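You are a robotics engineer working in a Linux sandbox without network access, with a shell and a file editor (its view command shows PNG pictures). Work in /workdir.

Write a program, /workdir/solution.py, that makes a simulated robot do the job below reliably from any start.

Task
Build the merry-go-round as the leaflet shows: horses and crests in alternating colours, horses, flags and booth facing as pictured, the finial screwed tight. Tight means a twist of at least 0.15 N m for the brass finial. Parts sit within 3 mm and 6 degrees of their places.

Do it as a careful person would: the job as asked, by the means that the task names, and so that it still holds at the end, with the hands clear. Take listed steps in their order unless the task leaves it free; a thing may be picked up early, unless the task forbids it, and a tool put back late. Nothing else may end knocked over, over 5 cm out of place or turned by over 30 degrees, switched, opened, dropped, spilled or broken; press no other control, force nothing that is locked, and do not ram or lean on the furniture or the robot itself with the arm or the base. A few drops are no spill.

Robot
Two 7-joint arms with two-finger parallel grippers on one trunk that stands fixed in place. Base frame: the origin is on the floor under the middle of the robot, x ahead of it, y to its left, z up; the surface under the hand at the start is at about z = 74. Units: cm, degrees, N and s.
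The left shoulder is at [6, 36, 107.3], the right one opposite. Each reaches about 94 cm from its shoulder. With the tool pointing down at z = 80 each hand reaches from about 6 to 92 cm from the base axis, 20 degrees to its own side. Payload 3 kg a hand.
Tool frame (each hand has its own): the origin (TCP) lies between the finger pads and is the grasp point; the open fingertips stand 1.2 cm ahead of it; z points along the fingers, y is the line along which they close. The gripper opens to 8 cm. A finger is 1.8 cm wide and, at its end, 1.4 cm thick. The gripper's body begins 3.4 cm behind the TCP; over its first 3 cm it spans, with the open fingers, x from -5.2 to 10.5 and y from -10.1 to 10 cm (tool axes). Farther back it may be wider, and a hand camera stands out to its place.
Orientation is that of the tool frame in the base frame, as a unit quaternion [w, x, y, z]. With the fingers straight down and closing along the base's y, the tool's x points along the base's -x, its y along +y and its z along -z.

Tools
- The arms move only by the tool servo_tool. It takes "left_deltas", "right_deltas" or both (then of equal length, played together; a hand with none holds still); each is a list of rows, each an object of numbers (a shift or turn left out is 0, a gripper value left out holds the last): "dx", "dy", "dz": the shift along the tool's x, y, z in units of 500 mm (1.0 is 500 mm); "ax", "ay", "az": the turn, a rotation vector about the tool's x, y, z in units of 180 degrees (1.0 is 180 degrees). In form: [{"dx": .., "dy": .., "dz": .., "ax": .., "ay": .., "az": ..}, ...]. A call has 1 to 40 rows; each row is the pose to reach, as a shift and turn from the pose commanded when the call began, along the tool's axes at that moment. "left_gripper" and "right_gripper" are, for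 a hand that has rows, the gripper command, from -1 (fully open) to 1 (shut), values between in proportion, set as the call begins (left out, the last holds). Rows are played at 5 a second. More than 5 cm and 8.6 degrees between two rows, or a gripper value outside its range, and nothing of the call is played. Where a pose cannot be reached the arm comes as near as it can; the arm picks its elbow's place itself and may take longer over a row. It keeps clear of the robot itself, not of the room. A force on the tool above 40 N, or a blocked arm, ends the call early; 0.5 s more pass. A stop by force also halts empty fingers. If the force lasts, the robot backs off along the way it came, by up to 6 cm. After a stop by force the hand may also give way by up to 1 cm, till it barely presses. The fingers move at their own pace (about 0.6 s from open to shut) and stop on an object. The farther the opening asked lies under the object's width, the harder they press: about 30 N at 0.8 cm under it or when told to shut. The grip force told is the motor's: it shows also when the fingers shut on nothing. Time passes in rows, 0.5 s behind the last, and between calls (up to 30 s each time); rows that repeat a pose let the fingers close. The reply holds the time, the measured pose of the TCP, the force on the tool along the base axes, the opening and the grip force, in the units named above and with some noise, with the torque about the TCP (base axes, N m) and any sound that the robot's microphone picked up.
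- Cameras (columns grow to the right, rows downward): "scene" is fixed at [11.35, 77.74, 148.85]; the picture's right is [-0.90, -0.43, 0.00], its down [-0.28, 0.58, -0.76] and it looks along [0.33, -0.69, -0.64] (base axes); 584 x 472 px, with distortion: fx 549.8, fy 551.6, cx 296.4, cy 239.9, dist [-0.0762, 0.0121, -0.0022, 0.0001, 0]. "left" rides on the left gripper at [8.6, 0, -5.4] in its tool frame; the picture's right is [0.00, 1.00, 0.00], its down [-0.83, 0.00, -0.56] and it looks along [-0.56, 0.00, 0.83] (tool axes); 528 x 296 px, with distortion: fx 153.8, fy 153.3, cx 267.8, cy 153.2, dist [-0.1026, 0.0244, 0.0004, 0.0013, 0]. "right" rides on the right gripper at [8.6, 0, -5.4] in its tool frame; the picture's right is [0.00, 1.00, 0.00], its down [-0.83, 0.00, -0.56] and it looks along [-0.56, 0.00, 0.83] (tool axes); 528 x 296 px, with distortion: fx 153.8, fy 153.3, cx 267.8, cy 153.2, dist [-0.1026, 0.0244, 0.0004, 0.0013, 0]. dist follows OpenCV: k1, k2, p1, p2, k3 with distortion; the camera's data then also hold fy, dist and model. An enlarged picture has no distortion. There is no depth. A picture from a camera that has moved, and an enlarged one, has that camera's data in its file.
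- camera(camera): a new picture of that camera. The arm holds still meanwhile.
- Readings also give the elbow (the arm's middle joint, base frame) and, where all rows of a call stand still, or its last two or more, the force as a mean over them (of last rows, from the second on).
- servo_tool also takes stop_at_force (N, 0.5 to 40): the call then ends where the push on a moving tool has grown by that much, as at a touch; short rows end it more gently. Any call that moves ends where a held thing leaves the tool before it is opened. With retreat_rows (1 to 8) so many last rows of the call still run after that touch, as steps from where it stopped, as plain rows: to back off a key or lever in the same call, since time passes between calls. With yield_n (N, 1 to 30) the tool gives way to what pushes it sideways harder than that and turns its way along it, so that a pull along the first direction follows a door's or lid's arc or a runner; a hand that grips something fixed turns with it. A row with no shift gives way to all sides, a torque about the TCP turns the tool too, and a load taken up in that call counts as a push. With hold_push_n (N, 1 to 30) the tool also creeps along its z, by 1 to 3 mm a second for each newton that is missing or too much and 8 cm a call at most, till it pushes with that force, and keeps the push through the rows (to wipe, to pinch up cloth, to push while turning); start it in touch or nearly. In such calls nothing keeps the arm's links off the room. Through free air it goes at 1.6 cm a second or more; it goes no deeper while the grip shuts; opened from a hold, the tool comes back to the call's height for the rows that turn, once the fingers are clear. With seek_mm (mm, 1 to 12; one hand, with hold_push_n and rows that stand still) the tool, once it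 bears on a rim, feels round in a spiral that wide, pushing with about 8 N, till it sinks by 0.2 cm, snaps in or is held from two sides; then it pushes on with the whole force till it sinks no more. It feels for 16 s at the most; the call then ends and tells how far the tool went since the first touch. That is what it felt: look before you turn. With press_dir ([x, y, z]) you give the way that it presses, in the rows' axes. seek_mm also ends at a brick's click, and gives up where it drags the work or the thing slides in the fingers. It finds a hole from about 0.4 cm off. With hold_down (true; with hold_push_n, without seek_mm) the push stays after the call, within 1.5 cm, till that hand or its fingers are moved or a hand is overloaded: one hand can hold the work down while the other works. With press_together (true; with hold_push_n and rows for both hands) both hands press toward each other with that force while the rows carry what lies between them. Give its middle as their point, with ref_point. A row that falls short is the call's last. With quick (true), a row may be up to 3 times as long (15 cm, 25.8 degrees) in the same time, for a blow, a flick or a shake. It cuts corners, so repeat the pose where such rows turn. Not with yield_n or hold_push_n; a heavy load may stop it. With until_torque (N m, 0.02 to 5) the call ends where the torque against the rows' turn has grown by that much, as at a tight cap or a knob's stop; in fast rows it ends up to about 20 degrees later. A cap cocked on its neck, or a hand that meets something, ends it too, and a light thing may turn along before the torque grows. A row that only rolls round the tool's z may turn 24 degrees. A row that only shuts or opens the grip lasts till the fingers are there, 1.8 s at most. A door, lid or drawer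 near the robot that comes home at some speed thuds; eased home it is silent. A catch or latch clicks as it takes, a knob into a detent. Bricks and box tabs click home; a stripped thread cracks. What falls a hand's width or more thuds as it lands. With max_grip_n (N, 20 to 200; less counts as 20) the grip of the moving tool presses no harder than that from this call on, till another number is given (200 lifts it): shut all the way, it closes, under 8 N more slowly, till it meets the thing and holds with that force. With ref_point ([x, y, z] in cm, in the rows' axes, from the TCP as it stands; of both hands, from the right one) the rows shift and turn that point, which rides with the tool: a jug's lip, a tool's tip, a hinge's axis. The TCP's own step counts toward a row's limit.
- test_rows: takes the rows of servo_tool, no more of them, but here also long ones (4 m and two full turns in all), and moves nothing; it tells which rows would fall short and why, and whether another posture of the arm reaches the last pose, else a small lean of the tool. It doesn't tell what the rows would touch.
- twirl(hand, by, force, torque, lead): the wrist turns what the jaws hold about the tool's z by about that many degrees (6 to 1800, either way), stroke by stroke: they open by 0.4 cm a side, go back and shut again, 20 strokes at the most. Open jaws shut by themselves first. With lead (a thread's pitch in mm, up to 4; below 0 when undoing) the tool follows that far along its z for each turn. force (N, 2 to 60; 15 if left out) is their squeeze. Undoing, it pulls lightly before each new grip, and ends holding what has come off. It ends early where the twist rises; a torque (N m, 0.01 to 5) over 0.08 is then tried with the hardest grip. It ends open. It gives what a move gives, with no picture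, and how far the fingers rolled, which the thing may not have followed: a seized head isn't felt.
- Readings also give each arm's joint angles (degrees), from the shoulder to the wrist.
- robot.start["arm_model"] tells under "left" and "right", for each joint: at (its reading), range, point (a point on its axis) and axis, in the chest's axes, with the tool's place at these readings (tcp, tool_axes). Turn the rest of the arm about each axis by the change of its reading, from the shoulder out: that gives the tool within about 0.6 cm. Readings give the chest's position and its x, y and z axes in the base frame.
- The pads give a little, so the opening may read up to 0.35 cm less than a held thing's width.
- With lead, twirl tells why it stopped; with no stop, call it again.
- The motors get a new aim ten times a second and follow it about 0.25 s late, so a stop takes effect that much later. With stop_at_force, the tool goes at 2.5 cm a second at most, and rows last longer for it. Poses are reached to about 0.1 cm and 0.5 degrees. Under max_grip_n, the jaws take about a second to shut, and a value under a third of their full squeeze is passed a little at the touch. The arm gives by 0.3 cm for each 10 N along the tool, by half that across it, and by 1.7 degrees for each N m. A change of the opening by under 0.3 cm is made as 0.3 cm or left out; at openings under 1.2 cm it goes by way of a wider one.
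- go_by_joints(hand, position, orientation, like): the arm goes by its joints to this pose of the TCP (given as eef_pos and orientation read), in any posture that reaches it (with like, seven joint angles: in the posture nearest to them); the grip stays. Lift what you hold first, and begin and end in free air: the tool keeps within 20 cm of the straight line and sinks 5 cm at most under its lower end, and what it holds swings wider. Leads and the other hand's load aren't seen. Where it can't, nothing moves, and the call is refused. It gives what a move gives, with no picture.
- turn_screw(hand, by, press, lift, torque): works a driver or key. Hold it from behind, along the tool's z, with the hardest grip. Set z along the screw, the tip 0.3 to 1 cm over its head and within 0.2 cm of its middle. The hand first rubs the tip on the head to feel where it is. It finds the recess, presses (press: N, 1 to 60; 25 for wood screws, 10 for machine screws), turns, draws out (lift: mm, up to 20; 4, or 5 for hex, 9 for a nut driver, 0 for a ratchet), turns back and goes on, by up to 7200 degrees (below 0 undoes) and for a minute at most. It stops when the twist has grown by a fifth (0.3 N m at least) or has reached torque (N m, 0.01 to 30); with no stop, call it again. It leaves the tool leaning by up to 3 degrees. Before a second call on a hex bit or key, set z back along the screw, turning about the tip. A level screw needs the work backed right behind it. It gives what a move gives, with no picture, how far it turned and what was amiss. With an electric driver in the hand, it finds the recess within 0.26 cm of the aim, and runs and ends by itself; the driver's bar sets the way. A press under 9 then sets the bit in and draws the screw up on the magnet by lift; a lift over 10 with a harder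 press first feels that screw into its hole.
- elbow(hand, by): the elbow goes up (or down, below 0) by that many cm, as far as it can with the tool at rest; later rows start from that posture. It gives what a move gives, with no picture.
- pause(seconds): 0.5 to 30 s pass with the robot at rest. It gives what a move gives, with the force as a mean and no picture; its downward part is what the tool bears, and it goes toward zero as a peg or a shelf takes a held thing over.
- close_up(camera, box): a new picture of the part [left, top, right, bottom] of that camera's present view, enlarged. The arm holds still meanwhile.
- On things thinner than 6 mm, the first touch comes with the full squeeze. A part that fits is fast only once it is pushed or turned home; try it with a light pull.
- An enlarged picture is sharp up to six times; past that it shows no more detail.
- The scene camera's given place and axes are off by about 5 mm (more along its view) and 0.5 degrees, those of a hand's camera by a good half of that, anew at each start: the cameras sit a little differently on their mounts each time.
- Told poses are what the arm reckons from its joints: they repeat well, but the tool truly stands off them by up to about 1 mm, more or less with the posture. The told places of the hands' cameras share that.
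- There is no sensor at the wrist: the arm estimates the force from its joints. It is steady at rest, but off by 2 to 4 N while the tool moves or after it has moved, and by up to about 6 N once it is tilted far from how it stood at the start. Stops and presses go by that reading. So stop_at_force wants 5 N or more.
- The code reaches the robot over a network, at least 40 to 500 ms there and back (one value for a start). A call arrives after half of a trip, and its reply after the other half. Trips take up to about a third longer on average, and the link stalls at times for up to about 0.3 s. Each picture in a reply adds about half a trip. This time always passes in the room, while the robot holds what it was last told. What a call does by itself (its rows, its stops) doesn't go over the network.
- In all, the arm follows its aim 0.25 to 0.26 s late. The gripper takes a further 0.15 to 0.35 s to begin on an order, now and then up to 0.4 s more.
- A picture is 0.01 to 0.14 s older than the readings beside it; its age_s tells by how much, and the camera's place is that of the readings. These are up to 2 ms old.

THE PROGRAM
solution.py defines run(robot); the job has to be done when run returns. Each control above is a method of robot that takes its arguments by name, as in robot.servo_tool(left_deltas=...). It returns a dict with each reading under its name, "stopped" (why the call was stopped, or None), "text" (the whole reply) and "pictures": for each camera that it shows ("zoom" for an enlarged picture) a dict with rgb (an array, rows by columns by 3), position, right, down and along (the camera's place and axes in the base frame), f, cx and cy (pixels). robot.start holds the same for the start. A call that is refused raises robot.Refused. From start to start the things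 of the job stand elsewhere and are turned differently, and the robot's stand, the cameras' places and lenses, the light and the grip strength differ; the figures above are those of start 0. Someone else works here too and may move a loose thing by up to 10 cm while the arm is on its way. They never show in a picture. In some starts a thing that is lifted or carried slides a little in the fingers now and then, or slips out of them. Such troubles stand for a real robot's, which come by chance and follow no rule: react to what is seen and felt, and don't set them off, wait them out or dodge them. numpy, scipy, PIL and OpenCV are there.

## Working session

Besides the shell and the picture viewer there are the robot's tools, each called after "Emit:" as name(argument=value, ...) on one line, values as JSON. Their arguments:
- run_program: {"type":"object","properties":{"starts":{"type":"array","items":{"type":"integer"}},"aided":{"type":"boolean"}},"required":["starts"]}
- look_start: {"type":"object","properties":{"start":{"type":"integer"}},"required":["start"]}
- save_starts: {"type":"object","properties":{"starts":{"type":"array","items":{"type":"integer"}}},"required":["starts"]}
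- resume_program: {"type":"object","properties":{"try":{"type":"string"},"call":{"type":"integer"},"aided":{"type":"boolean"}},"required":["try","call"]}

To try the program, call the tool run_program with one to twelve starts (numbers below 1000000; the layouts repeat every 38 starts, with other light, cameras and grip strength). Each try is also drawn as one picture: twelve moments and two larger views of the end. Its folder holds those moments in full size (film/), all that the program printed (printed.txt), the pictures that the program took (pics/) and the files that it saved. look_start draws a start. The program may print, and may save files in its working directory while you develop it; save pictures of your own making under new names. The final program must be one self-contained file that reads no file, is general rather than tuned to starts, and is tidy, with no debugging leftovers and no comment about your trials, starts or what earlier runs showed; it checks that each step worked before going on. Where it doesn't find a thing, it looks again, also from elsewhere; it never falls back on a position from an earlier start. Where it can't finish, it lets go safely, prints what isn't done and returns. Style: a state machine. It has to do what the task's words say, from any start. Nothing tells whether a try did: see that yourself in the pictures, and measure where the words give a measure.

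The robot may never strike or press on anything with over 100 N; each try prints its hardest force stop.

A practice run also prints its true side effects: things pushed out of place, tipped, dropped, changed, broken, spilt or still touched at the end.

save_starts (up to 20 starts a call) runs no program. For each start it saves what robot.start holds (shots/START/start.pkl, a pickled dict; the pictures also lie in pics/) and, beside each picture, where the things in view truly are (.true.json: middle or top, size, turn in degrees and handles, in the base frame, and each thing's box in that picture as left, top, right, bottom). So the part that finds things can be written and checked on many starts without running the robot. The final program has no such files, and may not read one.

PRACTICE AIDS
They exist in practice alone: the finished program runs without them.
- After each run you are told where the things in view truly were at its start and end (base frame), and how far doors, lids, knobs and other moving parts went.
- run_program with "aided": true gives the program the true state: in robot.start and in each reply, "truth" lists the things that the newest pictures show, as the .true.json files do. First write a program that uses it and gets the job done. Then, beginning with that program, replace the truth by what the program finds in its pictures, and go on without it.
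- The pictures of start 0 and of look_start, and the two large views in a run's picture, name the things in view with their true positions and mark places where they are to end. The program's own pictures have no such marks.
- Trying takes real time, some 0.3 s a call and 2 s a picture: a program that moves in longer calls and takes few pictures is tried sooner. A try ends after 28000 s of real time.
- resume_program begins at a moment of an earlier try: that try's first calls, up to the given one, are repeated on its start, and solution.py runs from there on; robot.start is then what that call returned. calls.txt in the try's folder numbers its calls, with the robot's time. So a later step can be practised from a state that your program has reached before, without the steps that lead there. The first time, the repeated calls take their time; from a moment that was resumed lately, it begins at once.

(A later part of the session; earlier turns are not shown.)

```bash
cd /workdir && awk '/APPROACH call 404/,/APPROACH call 501/' runs/042_start194/log.txt | cut -c1-260 | head -110
```

```text
APPROACH call 404 real 772 blue crest right REST at [ 72.57 -27.63  74.9 ] yaws 23 60 leans 30 30 cost 3.37 None
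  #406 servo_tool r rows 15 t 686 pos [ 67.34 -29.8   81.39] F [0.5 0.9 1.2] Tz -0.07 gap 3.8 gf 0.0 J [-21  38  16 122 -60  -7  28]  
  #409 servo_tool r rows 12 t 690 pos [ 71.73 -28.88  84.35] F [ 0.3 -0.8  0.8] Tz -0.05 gap 3.8 gf 0.1 J [-35  50  48  99 -46  53 -26]  
    fit blue crest  v[407, 410] s0.60 e 0.81 p 1.00 n  588 d [-0.02 -0.02 -0.   -0.25 -0.07 -0.07] lean 90.3  0.2s
  #412 servo_tool r rows 12 t 694 pos [ 67.3  -29.78  81.39] F [ 0.1 -0.2  2.9] Tz 0.02 gap 3.8 gf 0.0 J [-20  38  15 121 -63  -8  32]  
GRASP call 412 real 780
  #413 servo_tool r rows 34 t 701 pos [ 70.07 -28.7   76.26] F [0.9 1.9 3.5] Tz -0.07 gap 3.8 gf 0.5 J [-11  47   8 112 -61 -10  33]  
  #414 servo_tool r rows 7 t 703 pos [ 70.1  -28.66  76.26] F [0.8 2.4 2. ] Tz -0.12 gap 3.8 gf 0.0 J [-12  47   8 112 -61 -10  32] STOP stopped in row 5 (right hand): the force on the tool changed by as much as was asked; the commanded pose now lies on the ro
  #415 servo_tool r rows 2 t 704 pos [ 70.08 -28.64  76.34] F [0.6 2.4 1.7] Tz -0.12 gap 3.8 gf 0.1 J [-12  47   8 112 -61 -10  32]  
    fit blue crest  v[416] s0.20 e 0.84 p 1.00 n  283 d [ 0.09  0.06 -0.03  0.1  -0.13 -0.17] lean 90.0  0.1s
    fit blue crest  v[416, 407, 410] s0.20 e 0.80 p 1.00 n  872 d [-0.08 -0.04 -0.02  0.15 -0.09  0.08] lean 89.9  0.1s
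  #417 servo_tool r rows 3 t 707 pos [ 70.08 -28.65  76.34] F [0.6 2.3 1.7] Tz -0.11 gap 0.0 gf 20.2 J [-12  47   8 112 -61 -10  32]  
  #418 servo_tool r rows 3 t 708 pos [ 70.08 -28.65  76.34] F [0.5 2.3 1.6] Tz -0.11 gap 3.8 gf 0.0 J [-12  47   8 112 -61 -10  32]  
  #419 servo_tool r rows 8 t 710 pos [ 67.34 -29.81  81.39] F [0.8 1.6 1.8] Tz -0.01 gap 3.8 gf 0.1 J [-19  38  14 121 -62  -8  31]  
PLAN call 419 real 791
APPROACH call 419 real 794 blue crest right REST at [ 72.56 -27.63  74.9 ] yaws -157 -120 leans 30 30 cost 3.74 None
  #421 servo_tool r rows 29 t 719 pos [ 67.37 -29.9   81.37] F [-0.6  0.5  1.1] Tz 0.11 gap 3.8 gf 0.1 J [ -51   53   55  118  -92   32 -117]  
  #422 servo_tool r rows 6 t 721 pos [ 67.37 -29.81  81.41] F [0.6 1.7 2. ] Tz -0.14 gap 3.8 gf 0.0 J [ -55   57   54  117  -98   20 -135]  
    fit blue crest  v[423] s0.60 e 0.93 p 1.00 n  247 d [ 1.16  0.12  0.01 -0.11 -0.28 -8.64] lean 90.2  0.1s
PLAN call 423 real 801
APPROACH call 423 real 814 blue crest right REST at [ 73.69 -27.34  74.9 ] yaws 104 150 leans 25 25 cost 3.41 [ -7.25 -14.63 -11.03 142.55  -3.52  51.87 -15.73]
  #425 servo_tool r rows 33 t 738 pos [ 52.11 -45.89 101.99] F [ 1.1  0.2 -0.3] Tz -0.02 gap 3.8 gf 0.1 J [-119   21  112  133  -27   62  -33]  
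  #426 servo_tool r rows 9 t 740 pos [ 48.04 -50.01 102.06] F [0.6 1.1 0.9] Tz 0.10 gap 3.8 gf 0.0 J [-137   28  121  141  -28   58    3]  
  #427 go_by_joints r rows 0 t 745 pos [ 48.   -49.97 102.  ] F [ 0.7 -0.6  0.9] Tz 0.03 gap 3.8 gf 0.2 J [ -7 -15 -11 142  -4  52 -16]  
  #429 servo_tool r rows 27 t 751 pos [ 73.06 -24.63  81.67] F [ 2.1 -0.2  1.4] Tz 0.19 gap 7.39 gf 0.0 J [ 13  43   2  94 -36  49 -65]  
    fit blue crest  v[430] s0.60 e 0.83 p 1.00 n  485 d [-0.01 -0.07 -0.01  1.05  0.67  0.03] lean 88.8  0.1s
GRASP call 430 real 829
  #431 servo_tool r rows 35 t 759 pos [ 73.67 -27.14  76.25] F [0.6 1.5 1.1] Tz 0.10 gap 7.39 gf 0.1 J [ 11  50   0  92 -38  44 -64]  
  #432 servo_tool r rows 7 t 761 pos [ 73.66 -27.12  76.22] F [0.7 1.5 2.3] Tz 0.03 gap 7.39 gf 0.1 J [ 11  50   0  91 -38  44 -64] STOP stopped in row 6 (right hand): the force on the tool changed by as much as was asked; the commanded pose now lies on the ro
  #433 servo_tool r rows 2 t 762 pos [ 73.64 -27.12  76.33] F [0.6 1.1 1.5] Tz 0.04 gap 7.39 gf 0.2 J [ 11  50   0  92 -38  44 -64]  
    fit blue crest  v[434] s0.20 e 0.86 p 1.00 n  549 d [-0.02 -0.01  0.02 -0.19 -0.07 -0.06] lean 90.2  0.1s
  #435 servo_tool r rows 3 t 765 pos [ 73.64 -27.12  76.32] F [0.6 1.3 1.5] Tz 0.03 gap 6.3 gf 26.3 J [ 11  50   0  92 -38  44 -64]  
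LIFT call 435 real 837
  #436 servo_tool r rows 7 t 767 pos [ 73.67 -27.12  77.48] F [0.5 0.5 0.5] Tz 0.12 gap 6.3 gf 25.7 J [ 11  48   0  92 -37  45 -64]  
  #437 servo_tool r rows 5 t 769 pos [ 73.63 -27.11  79.3 ] F [1.1 1.4 0.8] Tz 0.03 gap 6.3 gf 26.3 J [ 11  46   1  93 -37  46 -65]  
    fit blue crest  v[438] s0.08 e 0.82 p 1.00 n  578 d [-0.   -0.01 -0.02 -0.06  0.01  0.06] lean 90.0  0.1s
CARRY call 438 real 841
  #440 servo_tool r rows 11 t 772 pos [ 71.2  -46.96  78.97] F [1.  0.7 2.5] Tz 0.08 gap 6.3 gf 25.9 J [ -14   40    0  111  -55    8 -110]  
ALIGN call 440 real 844
    fit blue crest  v[441] s0.08 e 0.90 p 1.00 n  367 d [-0.01 -0.   -0.01 -0.05 -0.07 -0.  ] lean 89.9  0.1s
  #442 servo_tool r rows 6 t 774 pos [ 71.2  -46.95  77.07] F [0.  0.3 2.1] Tz 0.03 gap 6.3 gf 26.1 J [ -12   43   -2  109  -57    7 -108]  
    fit blue crest  v[443] s0.08 e 0.90 p 1.00 n  370 d [ 0.02 -0.   -0.04 -0.07  0.11  0.23] lean 90.0  0.1s
  #444 servo_tool r rows 2 t 776 pos [ 71.19 -46.96  76.74] F [0.4 0.7 2.1] Tz 0.16 gap 6.3 gf 25.9 J [ -12   44   -2  109  -57    7 -108]  
INSERT call 444 real 847
  #445 servo_tool r rows 5 t 777 pos [ 71.13 -46.91  76.36] F [0.4 0.4 1.5] Tz 0.09 gap 6.3 gf 26.3 J [ -12   44   -2  109  -57    6 -107]  
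RELEASE call 445 real 849
  #446 servo_tool r rows 3 t 779 pos [ 71.13 -46.91  76.37] F [0.5 0.4 1.6] Tz 0.10 gap 7.29 gf 0.1 J [ -12   44   -2  109  -57    6 -107]  
  #447 servo_tool r rows 10 t 782 pos [ 68.98 -45.72  81.84] F [0.7 1.1 1.4] Tz 0.05 gap 7.29 gf 0.1 J [ -14   34    1  117  -56    9 -109]  
CHECK call 447 real 851
    fit blue crest  v[448] s0.60 e 0.85 p 1.00 n  332 d [ 0.02 -0.02  0.01  0.07  0.45  0.12] lean 89.6  0.1s
PLAN call 448 real 851
APPROACH call 448 real 856 blue crest right REST at [ 71.41 -47.08  74.9 ] yaws -30 -90 leans 25 25 cost 3.52 None
  #450 servo_tool r rows 28 t 793 pos [ 69.04 -45.78  81.8 ] F [0.3 0.4 2.4] Tz 0.07 gap 7.29 gf 0.1 J [ -3  33  -5 120  13   7 -10]  
  #451 servo_tool r rows 7 t 795 pos [ 69.03 -45.73  81.74] F [0.5 1.6 1.7] Tz 0.14 gap 7.29 gf 0.0 J [ 17  37 -22 122  18   2  13]  
  #454 servo_tool r rows 11 t 798 pos [ 69.93 -47.33  84.39] F [0.4 0.6 0.5] Tz 0.08 gap 7.29 gf 0.1 J [ -1  35 -10 105   9  41 -21]  
    fit blue crest  v[452, 455] s0.60 e 0.81 p 1.00 n  857 d [-0.07  0.04  0.02 -0.08 -0.48  0.03] lean 90.5  0.2s
  #457 servo_tool r rows 11 t 802 pos [ 68.93 -45.58  81.54] F [0.9 1.2 2.1] Tz 0.06 gap 7.29 gf 0.0 J [ 17  37 -22 122  16   2  16]  
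GRASP call 457 real 868
  #458 servo_tool r rows 34 t 809 pos [ 71.12 -46.91  76.32] F [-0.1  0.8  2.6] Tz 0.04 gap 7.29 gf 0.2 J [ 11  46 -17 114  16   0  14]  
  #459 servo_tool r rows 7 t 811 pos [ 71.12 -46.89  76.24] F [0.1 0.7 3.1] Tz 0.11 gap 7.29 gf 0.0 J [ 11  46 -17 114  16   0  14] STOP stopped in row 6 (right hand): the force on the tool changed by as much as was asked; the commanded pose now lies on the ro
  #460 servo_tool r rows 2 t 812 pos [ 71.12 -46.89  76.34] F [0.5 1.1 2.1] Tz 0.13 gap 7.29 gf 0.1 J [ 11  46 -18 114  16   0  14]  
    fit blue crest  v[461] s0.20 e 0.94 p 1.00 n  530 d [-0.03  0.01 -0.02  0.   -0.27 -0.11] lean 90.2  0.1s
    fit blue crest  v[461, 452, 455] s0.20 e 0.61 p 1.00 n 1377 d [ 0.08 -0.06 -0.04  0.03 -0.46  0.67] lean 90.4  0.1s
  #462 servo_tool r rows 3 t 814 pos [ 71.09 -46.88  76.27] F [0.6 0.6 1.9] Tz 0.19 gap 6.3 gf 26.0 J [ 11  46 -18 114  16  -1  15]  
LIFT call 462 real 876
  #463 servo_tool r rows 7 t 816 pos [ 71.03 -46.88  77.47] F [0.6 0.6 1.7] Tz 0.08 gap 6.3 gf 26.1 J [ 12  45 -18 115  16   0  15]  
  #464 servo_tool r rows 5 t 818 pos [ 71.07 -46.88  79.3 ] F [1.5 1.7 1.3] Tz 0.03 gap 6.3 gf 26.0 J [ 13  42 -20 116  16   1  15]  
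    fit blue crest  v[465] s0.08 e 0.93 p 1.00 n  514 d [ 0.02  0.    0.04  0.02 -0.1   0.41] lean 90.1  0.1s
CARRY call 465 real 880
  #467 servo_tool r rows 12 t 822 pos [ 68.39 -46.75  78.98] F [1.1 0.8 2. ] Tz 0.03 gap 6.3 gf 25.6 J [ 43  58 -50 108  28  34  74]  
ALIGN call 467 real 883
    fit blue crest  v[468] s0.08 e 0.72 p 1.00 n  357 d [ 0.02 -0.    0.06 -0.04 -0.01  0.24] lean 90.3  0.1s
  #469 servo_tool r rows 6 t 824 pos [ 68.4  -46.71  77.11] F [ 0.5 -0.1  1.6] Tz 0.21 gap 6.3 gf 25.8 J [ 42  60 -49 107  29  33  74]  
    fit blue crest  v[470] s0.08 e 0.75 p 1.00 n  300 d [ 0.04  0.    0.05 -0.1  -0.07  0.32] lean 90.2  0.1s
  #471 servo_tool r rows 2 t 826 pos [ 68.42 -46.71  76.83] F [ 0.1 -0.2  1.3] Tz 0.12 gap 6.3 gf 25.4 J [ 42  60 -48 107  29  33  74]  
INSERT call 471 real 888
  #472 servo_tool r rows 5 t 827 pos [ 68.43 -46.72  76.45] F [ 0.3 -0.1  1.4] Tz 0.12 gap 6.3 gf 26.0 J [ 41  60 -48 106  29  33  74]  
RELEASE call 472 real 889
  #473 servo_tool r rows 3 t 829 pos [ 68.43 -46.72  76.45] F [ 0.1 -0.1  1.5] Tz 0.12 gap 7.29 gf 0.0 J [ 41  60 -48 106  29  33  74]  
  #474 servo_tool r rows 10 t 832 pos [ 68.35 -44.16  81.82] F [ 1.2 -0.1  0.8] Tz 0.21 gap 7.29 gf 0.0 J [ 47  55 -53 109  26  37  76]  
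CHECK call 474 real 891
    fit blue crest  v[475] s0.60 e 0.84 p 1.00 n  330 d [ 0.01  0.12 -0.09 -0.37  0.19  0.27] lean 90.6  0.1s
PLAN call 475 real 891
APPROACH call 475 real 897 blue crest right REST at [ 68.45 -46.95  74.9 ] yaws -90 -30 leans 25 25 cost 2.43 None
  #477 servo_tool r rows 3 t 837 pos [ 68.46 -44.22  81.6 ] F [0.9 0.1 0.6] Tz 0.12 gap 7.29 gf 0.1 J [ 47  55 -53 109  26  38  76]  
  #480 servo_tool r rows 12 t 841 pos [ 67.6  -45.71  84.23] F [0.5 0.3 0.8] Tz 0.10 gap 7.29 gf 0.1 J [ 24  38 -35 109  31  43  26]  
    fit blue crest  v[478, 481] s0.60 e 0.77 p 1.00 n  906 d [-0.03 -0.01  0.02 -0.35 -0.24 -0.01] lean 90.4  0.2s
  #483 servo_tool r rows 12 t 845 pos [ 68.4  -44.13  81.63] F [0.2 0.  2. ] Tz 0.14 gap 7.29 gf 0.1 J [ 47  55 -53 109  27  38  76]  
GRASP call 483 real 905
  #484 servo_tool r rows 34 t 852 pos [ 68.44 -46.69  76.24] F [1.3 0.1 2.8] Tz 0.14 gap 7.29 gf 0.1 J [ 41  60 -48 106  29  33  74]  
  #485 servo_tool r rows 7 t 854 pos [ 68.43 -46.68  76.25] F [1.1 0.1 1.7] Tz 0.11 gap 7.29 gf 0.1 J [ 41  60 -48 106  29  33  74] STOP stopped in row 4 (right hand): the force on the tool changed by as much as was asked; the commanded pose now lies on the ro
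  #486 servo_tool r rows 2 t 855 pos [ 68.46 -46.67  76.35] F [ 1.  -0.1  0.8] Tz 0.07 gap 7.29 gf 0.1 J [ 41  60 -48 106  29  33  74]  
    fit blue crest  v[487] s0.20 e 0.73 p 1.00 n  528 d [ 0.03  0.01 -0.01 -0.18 -0.19 -0.16] lean 90.2  0.1s
    fit blue crest  v[487, 478, 481] s0.20 e 0.70 p 1.00 n 1432 d [-0.02 -0.04 -0.01 -0.47 -0.18  0.15] lean 90.5  0.1s
  #488 servo_tool r rows 3 t 857 pos [ 68.46 -46.68  76.35] F [ 1.  -0.1  0.8] Tz 0.08 gap 6.3 gf 25.9 J [ 41  60 -48 106  29  33  74]  
LIFT call 488 real 913
  #489 servo_tool r rows 7 t 859 pos [ 68.44 -46.72  77.48] F [ 1.1 -0.5  1.8] Tz 0.15 gap 6.3 gf 25.8 J [ 42  59 -49 107  28  34  74]  
  #490 servo_tool r rows 5 t 860 pos [ 68.42 -46.73  79.29] F [ 0.4 -0.3  1.3] Tz 0.18 gap 6.3 gf 25.8 J [ 43  57 -50 108  28  35  74]  
    fit blue crest  v[491] s0.08 e 0.87 p 1.00 n  518 d [-0.02 -0.01  0.02 -0.07 -0.36  0.39] lean 90.4  0.1s
CARRY call 491 real 917
  #493 servo_tool r rows 12 t 864 pos [ 68.13 -46.99  79.02] F [ 1.3 -0.2  2.5] Tz 0.10 gap 6.3 gf 25.5 J [ 12  39 -18 122  15  -1  15]  
ALIGN call 493 real 921
    fit blue crest  v[494] s0.08 e 0.86 p 1.00 n  359 d [-0.01  0.    0.03 -0.11 -0.14  0.39] lean 89.7  0.1s
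  #495 servo_tool r rows 6 t 866 pos [ 68.19 -46.99  77.17] F [0.6 0.1 1.6] Tz 0.07 gap 6.3 gf 26.0 J [ 11  42 -17 120  15  -3  15]  
    fit blue crest  v[496] s0.08 e 0.85 p 1.00 n  303 d [ 0.01 -0.    0.02 -0.1  -0.22  0.37] lean 89.8  0.1s
  #497 servo_tool r rows 2 t 868 pos [ 68.2  -46.95  76.84] F [0.5 0.5 1.4] Tz 0.11 gap 6.3 gf 26.4 J [ 10  42 -17 120  15  -3  15]  
INSERT call 497 real 925
  #498 servo_tool r rows 5 t 869 pos [ 68.18 -46.97  76.45] F [0.8 0.5 1.9] Tz 0.07 gap 6.3 gf 26.5 J [ 10  43 -16 120  15  -3  15]  
RELEASE call 498 real 927
  #499 servo_tool r rows 3 t 871 pos [ 68.18 -46.97  76.46] F [0.7 0.5 2.1] Tz 0.06 gap 7.29 gf 0.0 J [ 10  43 -16 120  15  -3  15]  
```

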